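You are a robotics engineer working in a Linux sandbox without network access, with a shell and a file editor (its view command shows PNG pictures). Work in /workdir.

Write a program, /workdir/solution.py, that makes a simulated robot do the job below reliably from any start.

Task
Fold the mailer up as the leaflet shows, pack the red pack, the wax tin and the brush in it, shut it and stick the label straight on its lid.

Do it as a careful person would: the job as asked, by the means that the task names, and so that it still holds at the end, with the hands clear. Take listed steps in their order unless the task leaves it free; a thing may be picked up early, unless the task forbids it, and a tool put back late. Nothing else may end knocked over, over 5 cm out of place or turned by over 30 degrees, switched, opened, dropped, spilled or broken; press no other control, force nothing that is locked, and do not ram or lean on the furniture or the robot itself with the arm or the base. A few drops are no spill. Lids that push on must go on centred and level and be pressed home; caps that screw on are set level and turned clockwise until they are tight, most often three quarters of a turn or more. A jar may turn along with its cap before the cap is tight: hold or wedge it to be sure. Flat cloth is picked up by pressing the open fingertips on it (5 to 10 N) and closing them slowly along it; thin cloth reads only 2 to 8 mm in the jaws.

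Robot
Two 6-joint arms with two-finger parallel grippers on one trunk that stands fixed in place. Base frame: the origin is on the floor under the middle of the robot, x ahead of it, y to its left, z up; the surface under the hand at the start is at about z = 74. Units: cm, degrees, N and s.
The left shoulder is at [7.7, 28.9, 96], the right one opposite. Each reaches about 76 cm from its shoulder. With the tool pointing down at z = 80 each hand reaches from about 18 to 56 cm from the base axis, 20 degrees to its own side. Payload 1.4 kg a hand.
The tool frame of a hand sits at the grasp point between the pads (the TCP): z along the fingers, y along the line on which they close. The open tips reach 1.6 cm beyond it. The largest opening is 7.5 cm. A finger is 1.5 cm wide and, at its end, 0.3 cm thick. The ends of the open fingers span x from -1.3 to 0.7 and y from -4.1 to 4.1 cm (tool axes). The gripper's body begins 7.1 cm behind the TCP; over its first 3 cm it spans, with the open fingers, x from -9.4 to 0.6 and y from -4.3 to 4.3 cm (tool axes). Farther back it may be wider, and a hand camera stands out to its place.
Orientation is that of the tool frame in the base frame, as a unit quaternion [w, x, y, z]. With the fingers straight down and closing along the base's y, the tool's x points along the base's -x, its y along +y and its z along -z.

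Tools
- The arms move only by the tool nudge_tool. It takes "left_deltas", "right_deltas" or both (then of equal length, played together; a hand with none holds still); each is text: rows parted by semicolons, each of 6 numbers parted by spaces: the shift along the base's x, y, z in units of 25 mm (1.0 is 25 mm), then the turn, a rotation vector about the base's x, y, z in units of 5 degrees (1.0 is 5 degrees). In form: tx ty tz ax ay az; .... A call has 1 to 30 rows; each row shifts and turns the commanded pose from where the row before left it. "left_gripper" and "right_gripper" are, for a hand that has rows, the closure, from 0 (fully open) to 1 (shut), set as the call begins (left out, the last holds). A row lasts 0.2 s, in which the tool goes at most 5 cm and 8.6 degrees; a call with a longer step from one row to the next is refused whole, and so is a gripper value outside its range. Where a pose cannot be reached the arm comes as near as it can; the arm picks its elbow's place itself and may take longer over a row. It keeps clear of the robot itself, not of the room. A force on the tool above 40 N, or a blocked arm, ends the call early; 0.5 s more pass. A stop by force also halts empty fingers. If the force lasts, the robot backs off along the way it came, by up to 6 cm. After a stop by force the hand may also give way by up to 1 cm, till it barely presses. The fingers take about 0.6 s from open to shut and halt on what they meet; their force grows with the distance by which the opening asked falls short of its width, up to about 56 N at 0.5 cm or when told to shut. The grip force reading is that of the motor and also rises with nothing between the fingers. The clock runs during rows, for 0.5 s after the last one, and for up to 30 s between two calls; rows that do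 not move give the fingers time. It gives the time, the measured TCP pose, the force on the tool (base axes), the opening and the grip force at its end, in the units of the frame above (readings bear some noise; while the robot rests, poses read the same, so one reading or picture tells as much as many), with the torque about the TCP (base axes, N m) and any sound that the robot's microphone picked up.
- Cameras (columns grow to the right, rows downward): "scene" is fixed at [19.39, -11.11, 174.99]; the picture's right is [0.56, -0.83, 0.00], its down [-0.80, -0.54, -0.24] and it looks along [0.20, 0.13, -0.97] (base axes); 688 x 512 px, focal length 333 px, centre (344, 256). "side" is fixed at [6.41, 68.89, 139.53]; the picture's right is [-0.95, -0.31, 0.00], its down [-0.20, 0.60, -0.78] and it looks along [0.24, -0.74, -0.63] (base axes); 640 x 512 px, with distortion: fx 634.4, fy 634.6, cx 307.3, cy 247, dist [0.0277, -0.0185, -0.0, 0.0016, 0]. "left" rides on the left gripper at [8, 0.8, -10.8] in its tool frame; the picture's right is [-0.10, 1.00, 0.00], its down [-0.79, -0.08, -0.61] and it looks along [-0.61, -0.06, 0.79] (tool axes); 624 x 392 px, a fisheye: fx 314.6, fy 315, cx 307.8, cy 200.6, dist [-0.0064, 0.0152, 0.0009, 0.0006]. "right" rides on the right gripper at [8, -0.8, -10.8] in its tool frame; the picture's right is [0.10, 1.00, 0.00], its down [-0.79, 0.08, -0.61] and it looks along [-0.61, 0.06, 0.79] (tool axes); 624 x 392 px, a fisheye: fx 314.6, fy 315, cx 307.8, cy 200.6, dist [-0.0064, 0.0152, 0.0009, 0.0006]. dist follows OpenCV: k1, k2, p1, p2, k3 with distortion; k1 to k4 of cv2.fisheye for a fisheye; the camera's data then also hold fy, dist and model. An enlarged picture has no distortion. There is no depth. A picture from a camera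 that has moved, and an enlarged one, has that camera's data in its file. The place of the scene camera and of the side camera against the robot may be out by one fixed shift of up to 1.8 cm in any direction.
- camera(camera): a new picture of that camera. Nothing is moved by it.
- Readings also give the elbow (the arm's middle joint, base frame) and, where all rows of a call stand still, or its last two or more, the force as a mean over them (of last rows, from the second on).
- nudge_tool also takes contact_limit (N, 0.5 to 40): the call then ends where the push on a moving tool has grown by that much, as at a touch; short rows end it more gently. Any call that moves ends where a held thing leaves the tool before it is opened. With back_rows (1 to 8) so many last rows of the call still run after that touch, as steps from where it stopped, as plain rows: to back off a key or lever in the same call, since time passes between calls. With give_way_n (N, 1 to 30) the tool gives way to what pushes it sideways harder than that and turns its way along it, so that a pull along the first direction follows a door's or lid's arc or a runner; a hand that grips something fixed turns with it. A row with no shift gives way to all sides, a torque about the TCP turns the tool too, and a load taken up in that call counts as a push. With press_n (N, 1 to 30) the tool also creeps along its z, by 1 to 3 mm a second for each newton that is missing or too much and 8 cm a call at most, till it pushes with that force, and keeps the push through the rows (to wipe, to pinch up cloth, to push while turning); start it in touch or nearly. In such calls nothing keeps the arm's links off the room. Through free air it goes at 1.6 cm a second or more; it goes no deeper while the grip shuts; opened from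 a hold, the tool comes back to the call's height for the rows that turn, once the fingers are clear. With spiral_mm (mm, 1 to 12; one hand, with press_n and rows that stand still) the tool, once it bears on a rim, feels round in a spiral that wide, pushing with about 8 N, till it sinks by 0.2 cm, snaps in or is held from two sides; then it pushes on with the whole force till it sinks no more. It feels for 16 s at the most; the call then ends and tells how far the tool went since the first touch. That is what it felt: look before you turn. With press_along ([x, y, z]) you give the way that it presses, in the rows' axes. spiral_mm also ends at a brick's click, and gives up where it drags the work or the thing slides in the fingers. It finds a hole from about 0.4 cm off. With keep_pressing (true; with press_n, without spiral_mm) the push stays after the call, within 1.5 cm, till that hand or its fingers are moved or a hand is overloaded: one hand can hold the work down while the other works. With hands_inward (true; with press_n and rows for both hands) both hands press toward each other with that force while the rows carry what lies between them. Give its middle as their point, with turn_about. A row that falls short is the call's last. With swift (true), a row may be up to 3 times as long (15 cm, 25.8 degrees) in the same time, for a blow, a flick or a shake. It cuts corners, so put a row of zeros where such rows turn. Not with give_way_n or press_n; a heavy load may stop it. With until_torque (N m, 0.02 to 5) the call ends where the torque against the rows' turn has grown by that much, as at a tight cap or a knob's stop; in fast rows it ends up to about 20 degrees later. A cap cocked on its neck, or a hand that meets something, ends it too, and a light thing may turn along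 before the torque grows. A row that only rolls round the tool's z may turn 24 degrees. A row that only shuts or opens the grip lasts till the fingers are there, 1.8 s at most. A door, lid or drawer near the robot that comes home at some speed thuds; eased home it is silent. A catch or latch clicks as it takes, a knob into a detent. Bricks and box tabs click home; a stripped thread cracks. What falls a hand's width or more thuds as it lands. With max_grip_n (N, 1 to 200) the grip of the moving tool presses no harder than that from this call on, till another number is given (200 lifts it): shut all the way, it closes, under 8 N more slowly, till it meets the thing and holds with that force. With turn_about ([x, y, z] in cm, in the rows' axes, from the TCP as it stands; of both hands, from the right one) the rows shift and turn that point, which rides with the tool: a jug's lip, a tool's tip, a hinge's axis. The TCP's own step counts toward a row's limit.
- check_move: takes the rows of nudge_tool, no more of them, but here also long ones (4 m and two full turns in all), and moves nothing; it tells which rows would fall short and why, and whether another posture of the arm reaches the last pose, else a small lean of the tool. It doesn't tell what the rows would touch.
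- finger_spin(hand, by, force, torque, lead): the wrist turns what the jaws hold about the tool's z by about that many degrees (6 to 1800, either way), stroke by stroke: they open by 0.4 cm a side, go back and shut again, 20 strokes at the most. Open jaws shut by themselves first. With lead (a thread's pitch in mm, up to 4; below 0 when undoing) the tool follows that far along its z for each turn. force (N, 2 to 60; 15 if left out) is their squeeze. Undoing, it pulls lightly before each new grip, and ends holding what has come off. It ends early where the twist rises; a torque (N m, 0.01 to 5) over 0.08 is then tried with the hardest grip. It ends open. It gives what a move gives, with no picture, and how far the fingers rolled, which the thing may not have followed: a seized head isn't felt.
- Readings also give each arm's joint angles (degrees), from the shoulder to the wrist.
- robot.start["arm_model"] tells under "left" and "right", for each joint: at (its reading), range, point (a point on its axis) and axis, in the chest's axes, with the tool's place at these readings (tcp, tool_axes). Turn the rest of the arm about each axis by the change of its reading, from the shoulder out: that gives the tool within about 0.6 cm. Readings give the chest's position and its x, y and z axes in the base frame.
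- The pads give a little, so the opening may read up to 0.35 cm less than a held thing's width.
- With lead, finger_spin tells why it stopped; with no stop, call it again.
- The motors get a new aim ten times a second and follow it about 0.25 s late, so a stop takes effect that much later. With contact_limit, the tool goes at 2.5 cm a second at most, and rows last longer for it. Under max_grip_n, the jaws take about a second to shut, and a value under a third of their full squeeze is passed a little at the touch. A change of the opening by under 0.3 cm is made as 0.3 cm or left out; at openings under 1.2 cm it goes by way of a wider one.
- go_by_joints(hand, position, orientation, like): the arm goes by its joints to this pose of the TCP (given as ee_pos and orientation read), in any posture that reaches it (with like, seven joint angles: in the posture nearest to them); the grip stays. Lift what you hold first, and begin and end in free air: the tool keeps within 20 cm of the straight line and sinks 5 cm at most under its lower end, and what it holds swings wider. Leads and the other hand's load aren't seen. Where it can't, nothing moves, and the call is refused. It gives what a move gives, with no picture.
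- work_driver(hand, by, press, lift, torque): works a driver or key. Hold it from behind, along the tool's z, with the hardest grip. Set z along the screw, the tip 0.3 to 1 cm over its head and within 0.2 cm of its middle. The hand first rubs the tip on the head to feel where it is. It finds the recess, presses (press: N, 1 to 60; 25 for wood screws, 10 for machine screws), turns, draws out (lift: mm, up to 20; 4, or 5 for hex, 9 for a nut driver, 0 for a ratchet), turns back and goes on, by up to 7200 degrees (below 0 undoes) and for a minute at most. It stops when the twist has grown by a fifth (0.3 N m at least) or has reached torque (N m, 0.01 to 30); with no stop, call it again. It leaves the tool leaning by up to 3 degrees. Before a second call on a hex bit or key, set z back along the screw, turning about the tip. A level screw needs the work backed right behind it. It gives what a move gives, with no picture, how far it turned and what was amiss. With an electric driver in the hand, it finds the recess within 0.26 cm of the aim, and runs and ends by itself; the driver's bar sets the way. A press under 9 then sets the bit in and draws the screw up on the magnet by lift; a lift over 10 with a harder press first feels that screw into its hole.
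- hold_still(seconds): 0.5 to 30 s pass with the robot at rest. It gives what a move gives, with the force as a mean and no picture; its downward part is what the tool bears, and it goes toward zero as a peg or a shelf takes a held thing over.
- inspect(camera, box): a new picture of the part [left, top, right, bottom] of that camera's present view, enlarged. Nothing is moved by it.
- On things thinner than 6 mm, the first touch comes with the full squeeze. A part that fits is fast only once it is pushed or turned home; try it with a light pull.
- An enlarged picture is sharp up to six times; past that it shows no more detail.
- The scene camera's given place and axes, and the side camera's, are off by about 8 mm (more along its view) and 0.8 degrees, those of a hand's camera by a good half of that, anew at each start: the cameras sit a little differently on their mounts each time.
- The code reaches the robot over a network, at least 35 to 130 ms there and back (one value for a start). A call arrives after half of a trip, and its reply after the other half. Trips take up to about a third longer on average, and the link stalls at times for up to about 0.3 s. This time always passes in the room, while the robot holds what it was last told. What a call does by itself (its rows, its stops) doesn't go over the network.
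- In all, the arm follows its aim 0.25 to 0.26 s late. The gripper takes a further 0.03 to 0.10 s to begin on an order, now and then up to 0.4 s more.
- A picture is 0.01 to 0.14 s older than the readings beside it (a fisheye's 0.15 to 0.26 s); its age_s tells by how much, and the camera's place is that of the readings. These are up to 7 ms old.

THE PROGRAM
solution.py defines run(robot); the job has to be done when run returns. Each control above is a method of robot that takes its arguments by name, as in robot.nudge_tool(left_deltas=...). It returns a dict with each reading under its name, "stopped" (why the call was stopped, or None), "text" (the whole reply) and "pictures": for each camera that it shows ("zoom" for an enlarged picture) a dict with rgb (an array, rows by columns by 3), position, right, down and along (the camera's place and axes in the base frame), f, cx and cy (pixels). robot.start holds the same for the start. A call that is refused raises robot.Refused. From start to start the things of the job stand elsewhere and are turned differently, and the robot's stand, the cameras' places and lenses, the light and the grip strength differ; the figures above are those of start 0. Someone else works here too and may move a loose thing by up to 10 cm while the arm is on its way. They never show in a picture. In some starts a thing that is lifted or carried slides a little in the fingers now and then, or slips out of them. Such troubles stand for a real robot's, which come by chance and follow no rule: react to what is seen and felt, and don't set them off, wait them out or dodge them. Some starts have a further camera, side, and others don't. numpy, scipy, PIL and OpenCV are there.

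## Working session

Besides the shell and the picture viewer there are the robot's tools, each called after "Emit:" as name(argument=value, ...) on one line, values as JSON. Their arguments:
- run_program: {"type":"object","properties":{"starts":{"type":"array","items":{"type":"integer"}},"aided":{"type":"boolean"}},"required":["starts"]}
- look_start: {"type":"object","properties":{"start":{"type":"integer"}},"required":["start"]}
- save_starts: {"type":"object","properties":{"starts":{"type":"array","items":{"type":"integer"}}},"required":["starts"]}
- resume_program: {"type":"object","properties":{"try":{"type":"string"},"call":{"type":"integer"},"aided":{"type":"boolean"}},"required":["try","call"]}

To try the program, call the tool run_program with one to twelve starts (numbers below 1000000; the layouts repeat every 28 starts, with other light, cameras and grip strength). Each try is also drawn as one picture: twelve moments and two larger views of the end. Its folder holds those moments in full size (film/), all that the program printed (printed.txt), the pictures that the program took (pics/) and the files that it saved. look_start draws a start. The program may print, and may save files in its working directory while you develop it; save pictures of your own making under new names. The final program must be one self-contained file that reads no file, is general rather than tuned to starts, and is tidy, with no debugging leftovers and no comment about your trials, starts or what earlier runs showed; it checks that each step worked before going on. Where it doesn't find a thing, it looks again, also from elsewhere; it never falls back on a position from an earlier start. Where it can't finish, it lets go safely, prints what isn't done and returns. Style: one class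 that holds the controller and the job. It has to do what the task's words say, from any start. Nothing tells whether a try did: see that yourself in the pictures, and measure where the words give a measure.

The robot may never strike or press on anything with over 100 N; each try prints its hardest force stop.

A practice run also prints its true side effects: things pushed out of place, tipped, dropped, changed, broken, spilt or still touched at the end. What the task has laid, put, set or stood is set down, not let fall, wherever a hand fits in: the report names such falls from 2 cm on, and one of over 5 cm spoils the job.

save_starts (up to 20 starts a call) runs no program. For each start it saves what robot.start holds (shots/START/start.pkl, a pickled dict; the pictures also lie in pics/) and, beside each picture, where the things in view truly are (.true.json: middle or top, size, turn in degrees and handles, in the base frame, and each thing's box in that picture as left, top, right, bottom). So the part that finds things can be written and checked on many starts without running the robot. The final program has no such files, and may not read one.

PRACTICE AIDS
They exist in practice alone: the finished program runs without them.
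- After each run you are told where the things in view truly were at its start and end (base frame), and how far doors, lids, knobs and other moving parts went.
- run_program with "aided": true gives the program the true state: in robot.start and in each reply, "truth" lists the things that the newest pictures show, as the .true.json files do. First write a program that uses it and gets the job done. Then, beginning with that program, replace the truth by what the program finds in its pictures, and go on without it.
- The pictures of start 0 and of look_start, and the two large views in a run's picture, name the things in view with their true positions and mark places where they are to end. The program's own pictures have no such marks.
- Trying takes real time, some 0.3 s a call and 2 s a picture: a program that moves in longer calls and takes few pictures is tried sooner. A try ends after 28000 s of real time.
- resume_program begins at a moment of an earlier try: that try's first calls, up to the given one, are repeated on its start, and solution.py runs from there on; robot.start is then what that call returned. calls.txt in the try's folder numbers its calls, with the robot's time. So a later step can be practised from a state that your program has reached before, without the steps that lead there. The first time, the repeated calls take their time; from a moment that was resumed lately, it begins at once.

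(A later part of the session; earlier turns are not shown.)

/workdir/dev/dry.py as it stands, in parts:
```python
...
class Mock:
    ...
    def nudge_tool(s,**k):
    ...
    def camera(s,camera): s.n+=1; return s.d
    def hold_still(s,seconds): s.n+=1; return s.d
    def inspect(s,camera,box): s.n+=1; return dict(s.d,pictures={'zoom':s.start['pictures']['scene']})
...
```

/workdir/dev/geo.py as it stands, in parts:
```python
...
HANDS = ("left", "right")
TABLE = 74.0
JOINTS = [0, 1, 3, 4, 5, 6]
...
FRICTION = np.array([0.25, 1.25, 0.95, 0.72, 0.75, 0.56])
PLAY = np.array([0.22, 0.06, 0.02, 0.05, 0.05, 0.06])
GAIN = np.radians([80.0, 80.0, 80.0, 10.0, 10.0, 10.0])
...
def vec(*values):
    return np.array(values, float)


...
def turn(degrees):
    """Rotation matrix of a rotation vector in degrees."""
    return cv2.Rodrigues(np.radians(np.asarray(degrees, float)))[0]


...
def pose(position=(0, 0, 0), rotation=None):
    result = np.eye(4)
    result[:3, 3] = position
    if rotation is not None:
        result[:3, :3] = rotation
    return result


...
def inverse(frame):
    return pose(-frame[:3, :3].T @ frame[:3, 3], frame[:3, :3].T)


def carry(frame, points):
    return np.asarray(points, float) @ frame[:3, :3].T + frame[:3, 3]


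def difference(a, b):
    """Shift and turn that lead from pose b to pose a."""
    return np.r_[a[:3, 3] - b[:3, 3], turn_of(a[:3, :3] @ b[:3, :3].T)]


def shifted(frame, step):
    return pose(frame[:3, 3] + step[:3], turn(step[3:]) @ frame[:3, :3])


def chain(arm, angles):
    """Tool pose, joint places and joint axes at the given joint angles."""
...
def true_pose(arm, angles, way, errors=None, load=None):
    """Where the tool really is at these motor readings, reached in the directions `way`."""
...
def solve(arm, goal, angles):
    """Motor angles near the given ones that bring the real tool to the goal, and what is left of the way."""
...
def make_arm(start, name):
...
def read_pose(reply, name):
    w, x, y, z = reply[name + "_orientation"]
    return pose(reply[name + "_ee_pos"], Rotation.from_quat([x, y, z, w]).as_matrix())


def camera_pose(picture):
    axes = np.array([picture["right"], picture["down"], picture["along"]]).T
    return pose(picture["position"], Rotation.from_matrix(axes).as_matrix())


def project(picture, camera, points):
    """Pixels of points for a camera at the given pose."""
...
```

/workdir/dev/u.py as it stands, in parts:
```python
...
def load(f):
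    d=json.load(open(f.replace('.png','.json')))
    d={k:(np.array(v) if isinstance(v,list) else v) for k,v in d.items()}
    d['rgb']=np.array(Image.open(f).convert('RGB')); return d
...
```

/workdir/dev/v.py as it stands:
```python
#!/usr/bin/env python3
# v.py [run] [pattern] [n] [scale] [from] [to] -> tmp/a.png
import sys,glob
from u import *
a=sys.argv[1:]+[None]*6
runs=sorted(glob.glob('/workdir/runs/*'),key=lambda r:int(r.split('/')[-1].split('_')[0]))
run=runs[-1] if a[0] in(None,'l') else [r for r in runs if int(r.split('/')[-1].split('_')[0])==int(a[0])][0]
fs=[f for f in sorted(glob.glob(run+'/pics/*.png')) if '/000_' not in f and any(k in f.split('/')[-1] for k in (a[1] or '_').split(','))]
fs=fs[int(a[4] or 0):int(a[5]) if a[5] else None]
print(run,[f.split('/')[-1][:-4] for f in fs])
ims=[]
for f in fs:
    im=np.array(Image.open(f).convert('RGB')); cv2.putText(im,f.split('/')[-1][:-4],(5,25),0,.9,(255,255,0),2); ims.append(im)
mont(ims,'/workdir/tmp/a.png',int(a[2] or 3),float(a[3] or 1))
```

```bash
cd /workdir/dev; sed -i 's/^ERROR_MEAN = .*/ERROR_MEAN = np.r_[0, 0.4, 0.2, np.zeros(9), 0.3, 0, 0.1, 0, -0.75, 0, 0.06, 0.03, 0.55, 1.15]/; s/^ERROR_SPREAD = .*/ERROR_SPREAD = np.r_[0.5, 0.8, 0.8, 2.5, 2.0, 3.0, [0.35] * 3, [0.3] * 3, 0.9, 0.3, 0.25, 0.15, 0.25, 0.05, 0.03, 0.04, 0.1, 0.2]/' geo.py
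cat > ctl.py <<'E'


class Trouble(Exception):
    """A step did not work out."""


class Base:
    def __init__(self, robot):
        self.robot = robot
        self.reply = robot.start
        self.arms = {name: make_arm(robot.start, name) for name in HANDS}
        self.left, self.right = self.arms.values()
        for arm in self.arms.values():
            arm.command = read_pose(robot.start, arm.name)
            arm.lead = np.array([-FRICTION, FRICTION])
            arm.push = np.zeros(3)

    def take(self, reply):
        self.reply = reply
        for arm in self.arms.values():
            angles = np.array(reply[arm.name + "_joint angles"])[JOINTS]
            tool, places, axes = chain(arm, angles)
            slope = np.c_[np.radians(np.cross(axes, tool[:3, 3] - places)), axes].T
            miss = difference(read_pose(reply, arm.name), tool)
            arm.angles = angles + np.clip(np.linalg.lstsq(slope, miss, rcond=1e-3)[0], -0.06, 0.06)
            arm.width = reply[arm.name + "_gripper_width"]
        return reply

    def where(self, arm):
        return true_pose(arm, arm.angles, arm.way)

    def aimed(self, arm):
        return true_pose(arm, arm.aim, 0.0)

    def order(self, arm, aim, push):
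        """The pose to command so that the arm comes to rest at `aim` and pushes with `push`."""
        tool, places, axes = chain(arm, aim)
        lead = arm.lead.mean(0) + arm.way * (np.ptp(arm.lead, axis=0) / 2 + PLAY)
        return chain(arm, aim + lead + np.cross(axes, tool[:3, 3] - places) @ push / 100 / GAIN)[0]

    def send(self, orders, rest=2, **options):
        """Play lists of commanded poses, one list for each hand named."""
        steps = {name: np.array([difference(b, a) for a, b in zip([self.arms[name].command] + poses, poses)])
                 for name, poses in orders.items()}
        sizes = np.max([np.linalg.norm(s.reshape(-1, 2, 3), axis=2) / vec(4.9, 8.4) for s in steps.values()], (0, 2))
        parts = np.maximum(np.ceil(sizes), 1).astype(int)
        rows = {name: np.vstack([np.repeat(s / parts[:, None], parts, 0), np.zeros((rest, 6))]) for name, s in steps.items()}
        for first in range(0, parts.sum() + rest, 30):
            text = {name + "_deltas": ";".join(" ".join("%.5f" % x for x in row / np.repeat([2.5, 5], 3))
                                               for row in r[first:first + 30]) for name, r in rows.items()}
            reply = self.take(self.robot.nudge_tool(**text, **options))
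            short = [key + " " + str(reply[key]) for key in reply if "out of reach" in key]
            if reply["stopped"] or short:
                for name in orders:
                    arm = self.arms[name]
                    arm.command, arm.aim = read_pose(reply, name), arm.angles.copy()
                raise Trouble(reply["stopped"] or short[0])
        for name, poses in orders.items():
            self.arms[name].command = poses[-1]

    def move(self, paths, speed=8.0, push=None, grip=None, within=None, **options):
        """Lead the real tools through lists of poses, all hands in step."""
        paths = {name: [self.aimed(self.arms[name])] + (list(p) if isinstance(p, list) else [p]) for name, p in paths.items()}
        tracks = {name: [] for name in paths}
        for k in range(max(map(len, paths.values())) - 1):
            legs = {name: (p[min(k, len(p) - 1)], p[min(k + 1, len(p) - 1)]) for name, p in paths.items()}
            gaps = {name: difference(b, a) for name, (a, b) in legs.items()}
            count = int(max(1, *(np.ceil(max(np.linalg.norm(g[:3]) / (0.2 * speed), np.linalg.norm(g[3:]) / min(7.5, 1.2 * speed)))
                                 for g in gaps.values())))
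            for name in paths:
                tracks[name] += [shifted(legs[name][0], gaps[name] * (i + 1) / count) for i in range(count)]
        aims = {}
        for name, track in tracks.items():
            aims[name] = [self.arms[name].aim]
            for goal in track:
                aim, miss = solve(self.arms[name], goal, aims[name][-1])
                if miss > 0.5:
                    raise Trouble("the %s arm cannot reach %s %s" % (name, goal[:3, 3].round(), aim.round()))
                aims[name].append(aim)
        orders = {}
        for name in paths:
            arm = self.arms[name]
            pushes = np.linspace(arm.push, (push or {}).get(name, np.zeros(3)), len(aims[name]))
            orders[name] = []
            for aim, arm.push in zip(aims[name][1:], pushes[1:]):
                arm.way = np.clip(arm.way + (aim - arm.aim) / 0.1, -1, 1)
                arm.aim = aim
                orders[name].append(self.order(arm, aim, arm.push))
        options.update({name + "_gripper": float(np.clip(1 - width / 7.5, 0, 1)) for name, width in (grip or {}).items()})
        self.send(orders, **options)
        if within:
            self.settle(list(paths), within)

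    def settle(self, names, within):
        """In free air, correct the commands till the tools rest where they should."""
        for _ in range(4):
            orders = {}
            for name in names:
                arm = self.arms[name]
                miss = arm.aim + PLAY * arm.way - arm.angles
                lead = arm.lead.mean(0) + arm.way * np.ptp(arm.lead, axis=0) / 2 + miss
                for j in range(6):
                    if abs(arm.way[j]) > 0.99:
                        k = int(arm.way[j] > 0)
                        arm.lead[k, j] = arm.lead[1 - k, j] + arm.way[j] * np.clip(
                            arm.way[j] * (lead[j] - arm.lead[1 - k, j]), FRICTION[j], 3.2 * FRICTION[j])
                        arm.lead[:, j] += lead[j] - arm.lead[k, j]
                if np.linalg.norm(difference(self.aimed(arm), self.where(arm))[:3]) > within:
                    arm.way = np.where(np.abs(miss) > vec(0.1, 0.1, 0.1, 0.2, 0.2, 0.4), np.sign(miss), arm.way)
                    orders[name] = [self.order(arm, arm.aim, arm.push)]
            if not orders:
                break
            self.send(orders)
E
cat > dbg.py <<'E'

import pickle, glob
np.set_printoptions(precision=2,suppress=True,linewidth=200)
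DOWN=np.diag([-1.,1,-1])
def Rx(a): return turn([a,0,0])
def Ry(a): return turn([0,a,0])
def Rz(a): return turn([0,0,a])
class Dbg(Base):
    def __init__(s,robot,resume=None):
        Base.__init__(s,robot); s.n=0; s.cams=dict(robot.start.get('pictures',{})); s.things={}
        class W:
            def __getattr__(w,k):
                f=getattr(robot,k)
                if k in('start','Refused'): return f
                def g(**a):
                    s.n+=1; r=f(**a)
                    for kk in r:
                        if 'sound' in kk or 'heard' in kk: print('SOUND',s.n,r[kk])
                    return r
                return g
        s.robot=W()
        if resume:
            s.__dict__.update(pickle.load(open(sorted(glob.glob('/workdir/runs/%s*/%s.pkl'%resume))[0],'rb'))); s.left,s.right=s.arms.values()
        else:
            C=pickle.load(open('/workdir/dev/calib.pkl','rb'))
            for h,a in s.arms.items(): a.errors=C.get((tuple(robot.start['left_ee_pos']),h),a.errors)
            s.note(robot.start); s.take(robot.start)
    def save(s,name):
        pickle.dump({k:v for k,v in s.__dict__.items() if k!='robot'},open(name+'.pkl','wb')); print('SAVE',name,'call',s.n)
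    def note(s,r):
        s.fresh={t['name']:t for t in r.get('truth') or []}; s.things.update(s.fresh)
        m=s.things.get('mailer')
        if m: s.true_box=pose([*m['centre'][:2],TABLE],Rz(m['yaw']+90))
    def T(s,p,R,tip=(0,0,1.6)): return s.box@pose(np.array(p,float)-R@np.array(tip,float),R)
    def show(s,tag,hs=HANDS,tip=(0,0,1.6)):
        for h in hs:
            a=s.arms[h]; d=difference(s.where(a),s.aimed(a))
            print(tag,h[0],carry(inverse(s.box)@s.where(a),tip),'e',d[:3],'F',s.reply[h+'_force'],a.width)
    def cam(s,c):
        r=s.robot.camera(camera=c); s.cams[c]=r['pictures'][c]; s.note(r); return s.cams[c]
    def zoom(s,c,P,rad):
        P=carry(s.box,P); p=s.cams[c]; q=project(p,camera_pose(p),P); k=rad*p['f']/np.linalg.norm(P-p['position']); h,w=p['rgb'].shape[:2]
        b=[max(0,q[0]-k),max(0,q[1]-k*h/w),min(w,q[0]+k),min(h,q[1]+k*h/w)]
        r=s.robot.inspect(camera=c,box=[int(x) for x in b]); s.note(r); return r['pictures']['zoom']
    def tr(s,tag,*cams):
        F={}
        for c in cams: s.cam(c); F.update(s.fresh)
        m=F.get('mailer')
        print(tag,s.n,'TRUE',*([m['centre'],m['yaw'],m['tilt']] if m else []),*[''.join(w[0] for w in n.split()[1:]).upper()+'=%.0f'%x['now'] for n,x in sorted(F.items()) if abs(x.get('now',0))>.6])
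E
cat > e1.py <<'E'
def run(robot):
    b=Dbg(robot); b.box=pose([42.1,8.6,74],Rz(-4.4)); T=b.T
    RL=Rx(-15)@DOWN; RR=Rx(50)@DOWN; to=(0,-3.9,1.6)
    b.move(dict(left=T((0,3,5),RL),right=T((0,-25,5),RR,to)),grip=dict(left=0),speed=12); b.show('over')
    b.settle(HANDS,.15); b.show('set')
    b.move(dict(left=T((0,3,1),RL),right=T((0,-24,1),RR,to))); b.show('low')
    b.settle(HANDS,.15); b.show('set')
    b.move(dict(left=T((0,3,.3),RL),right=T((0,-24,.1),RR,to)),speed=2)
    b.move(dict(left=T((0,3,.3),RL),right=T((0,-24,.1),RR,to)),push=dict(left=vec(0,0,-14),right=vec(0,0,-1.5))); b.show('down',['left']); b.show('down',['right'],to)
    b.move(dict(right=T((0,-22.9,.1),RR,to)),push=dict(right=vec(0,0,-1.5)),speed=2); b.show('edge',['right'],to)
    b.move(dict(right=T((0,-22.9,.1),RR,to)),push=dict(right=vec(0,5,0)),speed=2); b.show('push',['right'],to)
    b.tr('push','right'); b.save('push')
    for z in [.5,1,2]:
        b.move(dict(right=T((0,-22.9,z),RR,to)),push=dict(right=vec(0,5,0)),speed=2); b.show('up',['right'],to)
        b.tr('up','right')
    b.save('up')
E
cat > mk.sh <<'E'
#!/bin/bash
cd /workdir/dev; cat geo.py ctl.py dbg.py $1 > ../solution.py
E
chmod +x mk.sh; ./mk.sh e1.py
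```

```text
(no output)
```

Emit:
run_program(starts=[3], aided=true)

```text
start 3: the program ran to its end; ended at 24 s after 21 calls; force stops 0; side effects: so mailer is still touched; picture: runs/008_start3/film.png
truly, at the start (base frame, cm): mailer middle [42.1, 8.6, 74.2], turned -94.0 degrees; red pack middle [34.1, -25.9, 74.8], turned -70.0 degrees; mailer inside top [42.5, 8.6, 74.3], turned -94.0 degrees; wax tin middle [60.7, -16.7, 74.8], turned -27.0 degrees; brush middle [45.8, -23.2, 74.9], turned 109.0 degrees; label middle [43.4, 37.8, 81.5], turned -65.0 degrees; mailer front wall middle [33.3, 9.3, 74.2], turned to 0.0 degrees (shut 90.0, open 0.0); mailer left front ear middle [34.3, 21.2, 74.2], turned to -0.0 degrees (shut 90.0, open 0.0); mailer right inner wall middle [40.6, -11.2, 74.2], turned to 0.0 degrees (shut 90.0, open 0.0); mailer right front ear middle [32.5, -2.7, 74.2], turned to -0.0 degrees (shut 90.0, open 0.0); mailer right wall top middle [40.8, -7.8, 74.2], turned to 0.0 degrees (shut 90.0, open 0.0); mailer right outer wall middle [41.1, -4.3, 74.2], turned to -0.0 degrees (shut 90.0, open 0.0); mailer left outer wall middle [43.1, 21.6, 74.2], turned to -0.0 degrees (shut 90.0, open 0.0); mailer left wall top middle [43.3, 25.1, 74.2], turned to 0.0 degrees (shut 90.0, open 0.0); mailer left inner wall middle [43.6, 28.5, 74.2], turned to 0.0 degrees (shut 90.0, open 0.0); mailer right back ear middle [49.8, -4.0, 74.1], turned to 0.0 degrees (shut 90.0, open 0.0)
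truly, at the end (base frame, cm): mailer middle [42.1, 8.7, 74.1], turned -94.0 degrees; red pack middle [34.1, -25.9, 74.8], turned -70.0 degrees; mailer inside top [42.5, 8.7, 74.3], turned -94.0 degrees; wax tin middle [60.7, -16.7, 74.8], turned -27.0 degrees; brush middle [45.8, -23.2, 74.9], turned 109.0 degrees; label middle [43.4, 37.8, 81.5], turned -65.0 degrees; mailer right inner wall middle [40.6, -11.2, 74.2], turned to -0.0 degrees (shut 90.0, open 0.0); mailer right wall top middle [40.8, -7.7, 74.2], turned to 0.0 degrees (shut 90.0, open 0.0); mailer front wall middle [33.3, 9.4, 74.2], turned to 0.0 degrees (shut 90.0, open 0.0); mailer left outer wall middle [43.1, 21.7, 74.2], turned to 0.0 degrees (shut 90.0, open 0.0); mailer back wall middle [50.9, 8.0, 74.2], turned to 0.0 degrees (shut 90.0, open 0.0); mailer right outer wall middle [41.1, -4.3, 74.1], turned to -0.0 degrees (shut 90.0, open 0.0); mailer left front ear middle [34.4, 21.3, 74.2], turned to 0.0 degrees (shut 90.0, open 0.0); mailer left back ear middle [51.6, 20.0, 74.2], turned to 0.0 degrees (shut 90.0, open 0.0); mailer left wall top middle [43.4, 25.1, 74.2], turned to -0.0 degrees (shut 90.0, open 0.0); mailer right front ear middle [32.5, -2.6, 74.2], turned to 0.0 degrees (shut 90.0, open 0.0)
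truly, parts that move: mailer front wall turns from 90 (shut) to 0 (open) degrees: 0 at the start, 0 to 0 on the way, 0 at the end; mailer left front ear turns from 90 (shut) to 0 (open) degrees: -0 at the start, -0 to -0 on the way, 0 at the end; mailer right inner wall turns from 90 (shut) to 0 (open) degrees: 0 at the start, 0 to 0 on the way, -0 at the end; mailer right front ear turns from 90 (shut) to 0 (open) degrees: -0 at the start, -0 to -0 on the way, 0 at the end; mailer right wall top turns from 90 (shut) to 0 (open) degrees: 0 at the start, 0 to 0 on the way, 0 at the end; mailer right outer wall turns from 90 (shut) to 0 (open) degrees: -0 at the start, -0 to -0 on the way, -0 at the end; mailer left outer wall turns from 90 (shut) to 0 (open) degrees: -0 at the start, -0 to -0 on the way, 0 at the end; mailer left wall top turns from 90 (shut) to 0 (open) degrees: 0 at the start, 0 to 0 on the way, -0 at the end
over l [-0.22  2.97  4.84] e [-0.21 -0.01 -0.16] F [-6.4, 0.6, 1.3] 0.0
over r [ -0.   -22.67   7.76] e [-0.01 -0.17 -0.22] F [-4.1, 0.9, 1.4] 7.49
set l [0.06 3.07 5.08] e [0.06 0.06 0.08] F [6.6, -1.5, -1.1] 0.0
set r [  0.02 -22.49   7.89] e [ 0.02 -0.   -0.1 ] F [4.3, 0.2, -2.1] 7.49
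low l [-0.16  3.14  0.88] e [-0.14  0.14 -0.12] F [0.2, -0.3, 1.6] 0.0
low r [ -0.42 -21.56   3.78] e [-0.41 -0.04 -0.22] F [1.1, -1.1, 3.1] 7.49
set l [0.39 3.05 1.22] e [0.37 0.03 0.22] F [6.4, 0.0, -1.8] 0.0
set r [ -0.05 -21.44   3.94] e [-0.04  0.06 -0.05] F [-5.1, 0.4, 1.8] 7.49
down l [0.13 3.34 0.09] e [ 0.15  0.31 -0.21] F [1.4, 1.5, 16.3] 0.0
down r [  0.17 -24.08   0.01] e [ 0.13 -0.07 -0.1 ] F [-2.3, 0.0, 4.0] 7.49
edge r [  0.17 -23.86   0.04] e [ 0.23 -0.94 -0.08] F [2.9, -6.4, 6.8] 7.49
push r [ -0.3  -22.71   0.05] e [-0.21  0.23 -0.07] F [2.6, -5.3, 3.2] 7.49
push 15 TRUE [42.1, 8.7, 74.1] -94.0 0
SAVE push call 15
up r [ -0.57 -22.02   0.67] e [-0.44  0.86  0.19] F [5.2, -0.9, -2.6] 7.49
up 17 TRUE [42.1, 8.7, 74.1] -94.0 0
up r [ -0.69 -21.97   1.13] e [-0.54  0.92  0.15] F [1.2, -0.1, -2.4] 7.49
up 19 TRUE [42.1, 8.7, 74.1] -94.0 0
up r [ -0.27 -21.91   2.25] e [-0.13  0.94  0.27] F [-0.6, 0.5, -3.5] 7.49
up 21 TRUE [42.1, 8.7, 74.1] -94.0 0
SAVE up call 21
```

```bash
cd /workdir/dev; cat > e1.py <<'E'
def run(robot):
    b=Dbg(robot,('008','up')); T=b.T; to=(0,-3.9,1.6)
    for tilt,u in [(8,0),(20,-1),(32,1)]:
        RR=Rx(tilt)@DOWN
        b.move(dict(right=T((u,-24,2),RR,to)),within=.3)
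        b.move(dict(right=T((u,-24,.05),RR,to)),push=dict(right=vec(0,0,-1)),speed=3)
        b.move(dict(right=T((u,-22.9,.05),RR,to)),push=dict(right=vec(0,6,-.5)),speed=2); b.show('push%d'%tilt,['right'],to)
        for z in [.3,1,2]:
            b.move(dict(right=T((u,-22.9,z),RR,to)),push=dict(right=vec(0,6,0)),speed=1); b.show('up',['right'],to)
            b.tr('up','right')
        b.save('t%d'%tilt)
        if b.things['mailer right inner wall']['centre'][2]>74.4: break
E
./mk.sh e1.py
```

```text
(no output)
```

Emit:
resume_program(try="008_start3", call=21, aided=true)

```text
start 3: the program ran to its end; ended at 35 s after 9 calls; force stops 0; side effects: so mailer is still touched; so mailer right inner is still touched; picture: runs/009_start3/film.png
truly, at the start (base frame, cm): mailer middle [42.1, 8.6, 74.2], turned -94.0 degrees; red pack middle [34.1, -25.9, 74.8], turned -70.0 degrees; mailer inside top [42.5, 8.6, 74.3], turned -94.0 degrees; wax tin middle [60.7, -16.7, 74.8], turned -27.0 degrees; brush middle [45.8, -23.2, 74.9], turned 109.0 degrees; label middle [43.4, 37.8, 81.5], turned -65.0 degrees; mailer front wall middle [33.3, 9.3, 74.2], turned to 0.0 degrees (shut 90.0, open 0.0); mailer left front ear middle [34.3, 21.2, 74.2], turned to -0.0 degrees (shut 90.0, open 0.0); mailer right inner wall middle [40.6, -11.2, 74.2], turned to 0.0 degrees (shut 90.0, open 0.0); mailer right front ear middle [32.5, -2.7, 74.2], turned to -0.0 degrees (shut 90.0, open 0.0); mailer right wall top middle [40.8, -7.8, 74.2], turned to 0.0 degrees (shut 90.0, open 0.0); mailer right outer wall middle [41.1, -4.3, 74.2], turned to -0.0 degrees (shut 90.0, open 0.0); mailer left outer wall middle [43.1, 21.6, 74.2], turned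 to -0.0 degrees (shut 90.0, open 0.0); mailer left wall top middle [43.3, 25.1, 74.2], turned to 0.0 degrees (shut 90.0, open 0.0); mailer left inner wall middle [43.6, 28.5, 74.2], turned to 0.0 degrees (shut 90.0, open 0.0); mailer right back ear middle [49.8, -4.0, 74.1], turned to 0.0 degrees (shut 90.0, open 0.0)
truly, at the end (base frame, cm): mailer middle [42.1, 8.7, 74.1], turned -94.0 degrees; red pack middle [34.1, -25.9, 74.8], turned -70.0 degrees; mailer inside top [42.5, 8.7, 74.3], turned -94.0 degrees; wax tin middle [60.7, -16.7, 74.8], turned -27.0 degrees; brush middle [45.8, -23.2, 74.9], turned 109.0 degrees; label middle [43.4, 37.8, 81.5], turned -65.0 degrees; mailer right inner wall middle [40.6, -11.1, 75.2], turned to 3.1 degrees (shut 90.0, open 0.0); mailer right wall top middle [40.8, -7.7, 74.6], turned to 3.4 degrees (shut 90.0, open 0.0); mailer right outer wall middle [41.1, -4.3, 74.4], turned to 3.7 degrees (shut 90.0, open 0.0); mailer front wall middle [33.3, 9.4, 74.2], turned to 0.0 degrees (shut 90.0, open 0.0); mailer left outer wall middle [43.1, 21.7, 74.2], turned to 0.0 degrees (shut 90.0, open 0.0); mailer back wall middle [50.9, 8.0, 74.2], turned to 0.0 degrees (shut 90.0, open 0.0); mailer right front ear middle [32.5, -2.6, 74.2], turned to 0.0 degrees (shut 90.0, open 0.0); mailer right back ear middle [49.8, -3.9, 74.2], turned to 0.0 degrees (shut 90.0, open 0.0); mailer left front ear middle [34.4, 21.3, 74.2], turned to 0.0 degrees (shut 90.0, open 0.0); mailer left back ear middle [51.7, 20.0, 74.2], turned to 0.0 degrees (shut 90.0, open 0.0)
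truly, parts that move: mailer front wall turns from 90 (shut) to 0 (open) degrees: 0 at the start, 0 to 0 on the way, 0 at the end; mailer left front ear turns from 90 (shut) to 0 (open) degrees: -0 at the start, -0 to -0 on the way, 0 at the end; mailer right inner wall turns from 90 (shut) to 0 (open) degrees: 0 at the start, 0 to 3.1 on the way, 3.1 at the end; mailer right front ear turns from 90 (shut) to 0 (open) degrees: -0 at the start, -0 to -0 on the way, 0 at the end; mailer right wall top turns from 90 (shut) to 0 (open) degrees: 0 at the start, 0 to 3.4 on the way, 3.4 at the end; mailer right outer wall turns from 90 (shut) to 0 (open) degrees: -0 at the start, -0 to 3.7 on the way, 3.7 at the end; mailer left outer wall turns from 90 (shut) to 0 (open) degrees: -0 at the start, -0 to -0 on the way, 0 at the end; mailer left wall top turns from 90 (shut) to 0 (open) degrees: 0 at the start, 0 to 0 on the way, -0 at the end
push8 r [ -0.01 -22.63   0.02] e [0.   0.25 0.  ] F [-5.4, -7.7, 1.4] 7.49
up r [  0.03 -22.61   0.07] e [ 0.04  0.27 -0.19] F [-0.8, -5.6, -2.9] 7.49
up 26 TRUE [42.1, 8.7, 74.1] -94.0 0
up r [ -0.02 -22.63   0.63] e [-0.01  0.25 -0.33] F [-0.1, -6.1, -2.5] 7.49
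up 28 TRUE [42.1, 8.7, 74.1] -94.0 0 RIW=1 ROW=2 RWT=1
up r [  0.01 -22.53   1.65] e [ 0.05  0.34 -0.31] F [-1.1, -5.2, -3.1] 7.49
up 30 TRUE [42.1, 8.7, 74.1] -94.0 0 RIW=3 ROW=4 RWT=3
SAVE t8 call 30
```

```bash
cd /workdir/dev; cat > e1.py <<'E'
def run(robot):
    b=Dbg(robot,('009','t8')); T=b.T; to=(0,-3.9,1.6)
    b.move(dict(right=[T((0,-21.9,4),Rx(25)@DOWN,to),T((0,-19.5,7),Rx(40)@DOWN,to)]),push=dict(right=vec(0,2,0)),speed=3); b.show('up',['right'],to); b.tr('up','right')
    b.move(dict(right=T((0,-17,7),Rx(45)@DOWN,to)),speed=3); b.show('up',['right'],to); b.tr('up','right')
    b.move(dict(right=T((0,-29,7),Rx(45)@DOWN,to)),speed=5); b.tr('rel','right')
    b.robot.hold_still(seconds=10); b.tr('10s','right'); b.save('a')
E
./mk.sh e1.py
```

```text
(no output)
```

Emit:
resume_program(try="009_start3", call=30, aided=true)

```text
start 3: the program ran to its end; ended at 54 s after 8 calls; force stops 0; side effects: so mailer is still touched; picture: runs/010_start3/film.png
truly, at the start (base frame, cm): mailer middle [42.1, 8.6, 74.2], turned -94.0 degrees; red pack middle [34.1, -25.9, 74.8], turned -70.0 degrees; mailer inside top [42.5, 8.6, 74.3], turned -94.0 degrees; wax tin middle [60.7, -16.7, 74.8], turned -27.0 degrees; brush middle [45.8, -23.2, 74.9], turned 109.0 degrees; label middle [43.4, 37.8, 81.5], turned -65.0 degrees; mailer front wall middle [33.3, 9.3, 74.2], turned to 0.0 degrees (shut 90.0, open 0.0); mailer left front ear middle [34.3, 21.2, 74.2], turned to -0.0 degrees (shut 90.0, open 0.0); mailer right inner wall middle [40.6, -11.2, 74.2], turned to 0.0 degrees (shut 90.0, open 0.0); mailer right front ear middle [32.5, -2.7, 74.2], turned to -0.0 degrees (shut 90.0, open 0.0); mailer right wall top middle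 [40.8, -7.8, 74.2], turned to 0.0 degrees (shut 90.0, open 0.0); mailer right outer wall middle [41.1, -4.3, 74.2], turned to -0.0 degrees (shut 90.0, open 0.0); mailer left outer wall middle [43.1, 21.6, 74.2], turned to -0.0 degrees (shut 90.0, open 0.0); mailer left wall top middle [43.3, 25.1, 74.2], turned to 0.0 degrees (shut 90.0, open 0.0); mailer left inner wall middle [43.6, 28.5, 74.2], turned to 0.0 degrees (shut 90.0, open 0.0); mailer right back ear middle [49.8, -4.0, 74.1], turned to 0.0 degrees (shut 90.0, open 0.0)
truly, at the end (base frame, cm): mailer middle [42.1, 8.7, 74.1], turned -94.0 degrees; red pack middle [34.1, -25.9, 74.8], turned -70.0 degrees; mailer inside top [42.5, 8.7, 74.3], turned -94.0 degrees; wax tin middle [60.7, -16.7, 74.8], turned -27.0 degrees; brush middle [45.8, -23.2, 74.9], turned 109.0 degrees; label middle [43.4, 37.8, 81.5], turned -65.0 degrees; mailer front wall middle [33.3, 9.4, 74.2], turned to 0.0 degrees (shut 90.0, open 0.0); mailer left outer wall middle [43.1, 21.7, 74.2], turned to 0.0 degrees (shut 90.0, open 0.0); mailer back wall middle [50.9, 8.0, 74.2], turned to 0.0 degrees (shut 90.0, open 0.0); mailer left front ear middle [34.4, 21.3, 74.2], turned to 0.0 degrees (shut 90.0, open 0.0); mailer left back ear middle [51.7, 20.0, 74.2], turned to 0.0 degrees (shut 90.0, open 0.0); mailer right inner wall middle [40.6, -11.2, 74.2], turned to 0.1 degrees (shut 90.0, open 0.0); mailer left wall top middle [43.4, 25.1, 74.2], turned to -0.0 degrees (shut 90.0, open 0.0); mailer right wall top middle [40.8, -7.7, 74.2], turned to -0.2 degrees (shut 90.0, open 0.0); mailer left inner wall middle [43.6, 28.6, 74.2], turned to -0.0 degrees (shut 90.0, open 0.0); mailer right outer wall middle [41.1, -4.3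, 74.2], turned to 0.1 degrees (shut 90.0, open 0.0)
truly, parts that move: mailer front wall turns from 90 (shut) to 0 (open) degrees: 0 at the start, 0 to 0 on the way, 0 at the end; mailer left front ear turns from 90 (shut) to 0 (open) degrees: -0 at the start, -0 to -0 on the way, 0 at the end; mailer right inner wall turns from 90 (shut) to 0 (open) degrees: 0 at the start, 0 to 3.1 on the way, 0.1 at the end; mailer right front ear turns from 90 (shut) to 0 (open) degrees: -0 at the start, -0 to -0 on the way, 0 at the end; mailer right wall top turns from 90 (shut) to 0 (open) degrees: 0 at the start, -0.2 to 3.4 on the way, -0.2 at the end; mailer right outer wall turns from 90 (shut) to 0 (open) degrees: -0 at the start, -0 to 3.7 on the way, 0.1 at the end; mailer left outer wall turns from 90 (shut) to 0 (open) degrees: -0 at the start, -0 to -0 on the way, 0 at the end; mailer left wall top turns from 90 (shut) to 0 (open) degrees: 0 at the start, 0 to 0 on the way, -0 at the end
up r [ -0.19 -18.85   7.19] e [-0.15  0.59  0.23] F [3.6, 1.3, -0.1] 7.49
up 32 TRUE [42.1, 8.7, 74.1] -94.0 0
up r [  0.07 -17.17   6.94] e [ 0.1  -0.16 -0.07] F [1.0, -0.4, 2.1] 7.49
up 34 TRUE [42.1, 8.7, 74.1] -94.0 0
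rel 36 TRUE [42.1, 8.7, 74.1] -94.0 0
10s 38 TRUE [42.1, 8.7, 74.1] -94.0 0
SAVE a call 38
```

```bash
cd /workdir/dev; cat > e1.py <<'E'
def run(robot):
    b=Dbg(robot,('010','a')); T=b.T; to=(0,-3.75,1.6); RL=Rx(-15)@DOWN
    b.move(dict(left=T((0,3,2),RL)))
    RR=Rx(10)@DOWN; u=-8.3
    b.move(dict(left=T((-8.5,5,2),RL),right=T((u,-16,2),RR,to)),within=.3)
    b.move(dict(left=T((-8.5,5,.3),RL)),push=dict(left=vec(0,0,-12)),speed=3)
    for top in [25,45,70,100]:
        b.move(dict(right=T((u,-16,1),RR,to)),within=.3)
        b.move(dict(right=T((u,-16,.05),RR,to)),push=dict(right=vec(0,0,-1)),speed=3)
        b.move(dict(right=T((u,-14.6,.05),RR,to)),push=dict(right=vec(0,5,-.5)),speed=2); b.show('push%d'%top,['right'],to)
        for a in np.linspace(0,top,int(top/15)+2)[1:]:
            c,s=np.cos(np.radians(a)),np.sin(np.radians(a))
            b.move(dict(right=T((u,-9.5-5.15*c,.1+5.15*s),RR,to)),push=dict(right=vec(0,5*c,-5*s)),speed=2)
        b.show('up',['right'],to); b.tr('up','right')
        b.move(dict(right=T((u,-13-5.15*c,2+5.15*s),RR,to))); b.tr('rel','right')
        b.save('t%d'%top)
    b.robot.hold_still(seconds=20); b.tr('20s','right'); b.save('a')
E
./mk.sh e1.py
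```

```text
(no output)
```

Emit:
resume_program(try="010_start3", call=38, aided=true)

```text
start 3: the program ran to its end; ended at 149 s after 56 calls; force stops 0; side effects: so mailer front is still touched; picture: runs/011_start3/film.png
truly, at the start (base frame, cm): mailer middle [42.1, 8.6, 74.2], turned -94.0 degrees; red pack middle [34.1, -25.9, 74.8], turned -70.0 degrees; mailer inside top [42.5, 8.6, 74.3], turned -94.0 degrees; wax tin middle [60.7, -16.7, 74.8], turned -27.0 degrees; brush middle [45.8, -23.2, 74.9], turned 109.0 degrees; label middle [43.4, 37.8, 81.5], turned -65.0 degrees; mailer front wall middle [33.3, 9.3, 74.2], turned to 0.0 degrees (shut 90.0, open 0.0); mailer left front ear middle [34.3, 21.2, 74.2], turned to -0.0 degrees (shut 90.0, open 0.0); mailer right inner wall middle [40.6, -11.2, 74.2], turned to 0.0 degrees (shut 90.0, open 0.0); mailer right front ear middle [32.5, -2.7, 74.2], turned to -0.0 degrees (shut 90.0, open 0.0); mailer right wall top middle [40.8, -7.8, 74.2], turned to 0.0 degrees (shut 90.0, open 0.0); mailer right outer wall middle [41.1, -4.3, 74.2], turned to -0.0 degrees (shut 90.0, open 0.0); mailer left outer wall middle [43.1, 21.6, 74.2], turned to -0.0 degrees (shut 90.0, open 0.0); mailer left wall top middle [43.3, 25.1, 74.2], turned to 0.0 degrees (shut 90.0, open 0.0); mailer left inner wall middle [43.6, 28.5, 74.2], turned to 0.0 degrees (shut 90.0, open 0.0); mailer right back ear middle [49.8, -4.0, 74.1], turned to 0.0 degrees (shut 90.0, open 0.0)
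truly, at the end (base frame, cm): mailer middle [42.1, 8.7, 74.2], turned -94.0 degrees; red pack middle [34.1, -25.9, 74.8], turned -70.0 degrees; mailer inside top [42.5, 8.7, 74.3], turned -94.0 degrees; wax tin middle [60.7, -16.7, 74.8], turned -27.0 degrees; brush middle [45.8, -23.2, 74.9], turned 109.0 degrees; label middle [43.4, 37.8, 81.5], turned -65.0 degrees; mailer front wall middle [33.3, 9.4, 74.1], turned to -0.0 degrees (shut 90.0, open 0.0); mailer left front ear middle [34.4, 21.3, 74.2], turned to 0.0 degrees (shut 90.0, open 0.0); mailer right front ear middle [32.5, -2.6, 74.2], turned to 0.1 degrees (shut 90.0, open 0.0); mailer left outer wall middle [43.1, 21.7, 74.2], turned to 0.0 degrees (shut 90.0, open 0.0); mailer right outer wall middle [41.1, -4.3, 74.2], turned to 0.0 degrees (shut 90.0, open 0.0); mailer left wall top middle [43.4, 25.1, 74.2], turned to -0.0 degrees (shut 90.0, open 0.0); mailer right wall top middle [40.8, -7.7, 74.2], turned to -0.2 degrees (shut 90.0, open 0.0); mailer right inner wall middle [40.6, -11.2, 74.2], turned to 0.1 degrees (shut 90.0, open 0.0); mailer left inner wall middle [43.6, 28.6, 74.2], turned to -0.0 degrees (shut 90.0, open 0.0); mailer back wall middle [50.9, 8.0, 74.2], turned to -0.0 degrees (shut 90.0, open 0.0)
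truly, parts that move: mailer front wall turns from 90 (shut) to 0 (open) degrees: 0 at the start, 0 to 0 on the way, -0 at the end; mailer left front ear turns from 90 (shut) to 0 (open) degrees: -0 at the start, -0 to -0 on the way, 0 at the end; mailer right inner wall turns from 90 (shut) to 0 (open) degrees: 0 at the start, 0 to 3.1 on the way, 0.1 at the end; mailer right front ear turns from 90 (shut) to 0 (open) degrees: -0 at the start, -0 to 9.4 on the way, 0.1 at the end; mailer right wall top turns from 90 (shut) to 0 (open) degrees: 0 at the start, -0.2 to 3.4 on the way, -0.2 at the end; mailer right outer wall turns from 90 (shut) to 0 (open) degrees: -0 at the start, -0 to 3.7 on the way, 0 at the end; mailer left outer wall turns from 90 (shut) to 0 (open) degrees: -0 at the start, -0 to -0 on the way, 0 at the end; mailer left wall top turns from 90 (shut) to 0 (open) degrees: 0 at the start, 0 to 0 on the way, -0 at the end
push25 r [ -8.39 -14.32   0.08] e [-0.06  0.25  0.09] F [-4.7, -8.9, 1.3] 7.49
up r [ -8.11 -12.33   2.41] e [0.29 1.68 0.32] F [-0.3, -0.7, -2.5] 7.49
up 53 TRUE [42.1, 8.7, 74.2] -94.0 0
rel 55 TRUE [42.1, 8.7, 74.2] -94.0 0
SAVE t25 call 55
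push45 r [ -8.34 -14.35   0.11] e [-0.05  0.23  0.1 ] F [-4.3, -7.7, 0.9] 7.49
up r [ -8.45 -12.06   3.15] e [-0.08  1.   -0.47] F [-1.4, -1.3, -3.1] 7.49
up 66 TRUE [42.1, 8.7, 74.2] -94.0 0
rel 68 TRUE [42.1, 8.7, 74.2] -94.0 0
SAVE t45 call 68
push70 r [ -8.6  -14.32   0.15] e [-0.26  0.28  0.13] F [-5.4, -7.2, 1.6] 7.49
up r [ -8.75 -11.52   3.9 ] e [-0.43 -0.19 -1.08] F [-4.3, -5.4, 0.7] 7.49
up 77 TRUE [42.1, 8.7, 74.2] -94.0 0
rel 79 TRUE [42.1, 8.7, 74.2] -94.0 0
SAVE t70 call 79
push100 r [ -8.67 -14.32   0.09] e [-0.34  0.28  0.09] F [-4.3, -7.9, 1.9] 7.49
up r [ -8.94 -10.56   3.8 ] e [-0.74 -1.74 -1.63] F [-5.1, -5.5, -0.2] 7.49
up 90 TRUE [42.1, 8.7, 74.2] -94.0 0
rel 92 TRUE [42.1, 8.7, 74.2] -94.0 0
SAVE t100 call 92
20s 94 TRUE [42.1, 8.7, 74.2] -94.0 0
SAVE a call 94
```

```bash
cd /workdir/dev; cat > e1.py <<'E'
def run(robot):
    b=Dbg(robot,('011','t25')); T=b.T; to=(0,-3.75,1.6)
    RR=Rx(5)@DOWN; u=-9.3
    def z(tag):
        r=b.robot.inspect(camera='right',box=[185,115,285,180]); b.note(r); print(tag,b.fresh.get('mailer right front ear',{}).get('now'))
    b.move(dict(right=T((u,-16,1),RR,to)),within=.3)
    b.move(dict(right=T((u,-16,.0),RR,to)),push=dict(right=vec(0,0,-1)),speed=3)
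    b.move(dict(right=T((u,-14.6,.0),RR,to)),push=dict(right=vec(0,7,-1)),speed=2); b.show('push',['right'],to); z('p')
    for a in [2,4,4,4,6,8,10,13]:
        c,s=np.cos(np.radians(a)),np.sin(np.radians(a))
        b.move(dict(right=T((u,-9.5-5.15*c,.1+5.15*s),RR,to)),push=dict(right=vec(0,7*c,-7*s)),speed=2)
        b.show('up',['right'],to); z(a)
E
./mk.sh e1.py
```

```text
(no output)
```

Emit:
resume_program(try="011_start3", call=55, aided=true)

```text
start 3: the program ran to its end; ended at 92 s after 20 calls; force stops 0; side effects: so mailer front is still touched; so mailer right front ear is still touched; picture: runs/012_start3/film.png
truly, at the start (base frame, cm): mailer middle [42.1, 8.6, 74.2], turned -94.0 degrees; red pack middle [34.1, -25.9, 74.8], turned -70.0 degrees; mailer inside top [42.5, 8.6, 74.3], turned -94.0 degrees; wax tin middle [60.7, -16.7, 74.8], turned -27.0 degrees; brush middle [45.8, -23.2, 74.9], turned 109.0 degrees; label middle [43.4, 37.8, 81.5], turned -65.0 degrees; mailer front wall middle [33.3, 9.3, 74.2], turned to 0.0 degrees (shut 90.0, open 0.0); mailer left front ear middle [34.3, 21.2, 74.2], turned to -0.0 degrees (shut 90.0, open 0.0); mailer right inner wall middle [40.6, -11.2, 74.2], turned to 0.0 degrees (shut 90.0, open 0.0); mailer right front ear middle [32.5, -2.7, 74.2], turned to -0.0 degrees (shut 90.0, open 0.0); mailer right wall top middle [40.8, -7.8, 74.2], turned to 0.0 degrees (shut 90.0, open 0.0); mailer right outer wall middle [41.1, -4.3, 74.2], turned to -0.0 degrees (shut 90.0, open 0.0); mailer left outer wall middle [43.1, 21.6, 74.2], turned to -0.0 degrees (shut 90.0, open 0.0); mailer left wall top middle [43.3, 25.1, 74.2], turned to 0.0 degrees (shut 90.0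, open 0.0); mailer left inner wall middle [43.6, 28.5, 74.2], turned to 0.0 degrees (shut 90.0, open 0.0); mailer right back ear middle [49.8, -4.0, 74.1], turned to 0.0 degrees (shut 90.0, open 0.0)
truly, at the end (base frame, cm): mailer middle [42.1, 8.7, 74.2], turned -94.0 degrees; red pack middle [34.1, -25.9, 74.8], turned -70.0 degrees; mailer inside top [42.5, 8.7, 74.3], turned -94.0 degrees; wax tin middle [60.7, -16.7, 74.8], turned -27.0 degrees; brush middle [45.8, -23.2, 74.9], turned 109.0 degrees; label middle [43.4, 37.8, 81.5], turned -65.0 degrees; mailer right front ear middle [32.5, -2.6, 74.5], turned to 9.1 degrees (shut 90.0, open 0.0); mailer front wall middle [33.3, 9.4, 74.1], turned to -0.0 degrees (shut 90.0, open 0.0); mailer left front ear middle [34.4, 21.3, 74.2], turned to 0.0 degrees (shut 90.0, open 0.0); mailer right outer wall middle [41.1, -4.3, 74.2], turned to 0.1 degrees (shut 90.0, open 0.0); mailer right wall top middle [40.8, -7.7, 74.2], turned to -0.2 degrees (shut 90.0, open 0.0); mailer left outer wall middle [43.1, 21.7, 74.2], turned to 0.0 degrees (shut 90.0, open 0.0); mailer right inner wall middle [40.6, -11.1, 74.2], turned to 0.1 degrees (shut 90.0, open 0.0); mailer left wall top middle [43.4, 25.1, 74.2], turned to -0.0 degrees (shut 90.0, open 0.0); mailer left inner wall middle [43.6, 28.6, 74.2], turned to -0.0 degrees (shut 90.0, open 0.0); mailer right back ear middle [49.8, -3.9, 74.2], turned to 0.0 degrees (shut 90.0, open 0.0)
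truly, parts that move: mailer front wall turns from 90 (shut) to 0 (open) degrees: 0 at the start, 0 to 0 on the way, -0 at the end; mailer left front ear turns from 90 (shut) to 0 (open) degrees: -0 at the start, -0 to -0 on the way, 0 at the end; mailer right inner wall turns from 90 (shut) to 0 (open) degrees: 0 at the start, 0 to 0.1 on the way, 0.1 at the end; mailer right front ear turns from 90 (shut) to 0 (open) degrees: -0 at the start, -0 to 9.1 on the way, 9.1 at the end; mailer right wall top turns from 90 (shut) to 0 (open) degrees: 0 at the start, -0.2 to 0 on the way, -0.2 at the end; mailer right outer wall turns from 90 (shut) to 0 (open) degrees: -0 at the start, -0 to 0.1 on the way, 0.1 at the end; mailer left outer wall turns from 90 (shut) to 0 (open) degrees: -0 at the start, -0 to -0 on the way, 0 at the end; mailer left wall top turns from 90 (shut) to 0 (open) degrees: 0 at the start, 0 to 0 on the way, -0 at the end
push r [ -9.12 -14.26   0.08] e [0.2  0.31 0.11] F [-3.4, -11.0, 1.6] 7.49
p -0.0
up r [ -9.14 -14.22   0.12] e [ 0.19  0.4  -0.13] F [-1.1, -5.7, -3.5] 7.49
2 0.2
up r [ -9.14 -14.22   0.27] e [ 0.18  0.38 -0.16] F [-0.4, -6.9, -2.8] 7.49
4 1.7
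up r [ -9.14 -14.22   0.27] e [ 0.18  0.38 -0.16] F [-0.2, -6.5, -3.0] 7.49
4 1.7
up r [ -9.14 -14.22   0.27] e [ 0.18  0.38 -0.16] F [-0.5, -5.3, -4.9] 7.49
4 1.7
up r [ -9.12 -14.24   0.39] e [ 0.2   0.35 -0.22] F [-0.8, -6.3, -3.8] 7.49
6 3.0
up r [ -9.08 -14.22   0.49] e [ 0.24  0.35 -0.29] F [-0.2, -6.5, -2.6] 7.49
8 4.2
up r [ -9.11 -14.23   0.74] e [ 0.21  0.32 -0.22] F [-0.3, -6.4, -1.7] 7.49
10 7.0
up r [ -9.11 -14.2    0.93] e [ 0.2   0.29 -0.29] F [0.9, -6.3, -3.4] 7.49
13 9.1
```

```bash
cd /workdir/dev; python3 v.py l zoom 3 0.75
```

```text
/workdir/runs/012_start3 ['079_zoom', '081_zoom', '083_zoom', '085_zoom', '088_zoom', '090_zoom', '092_zoom', '094_zoom', '097_zoom']
```

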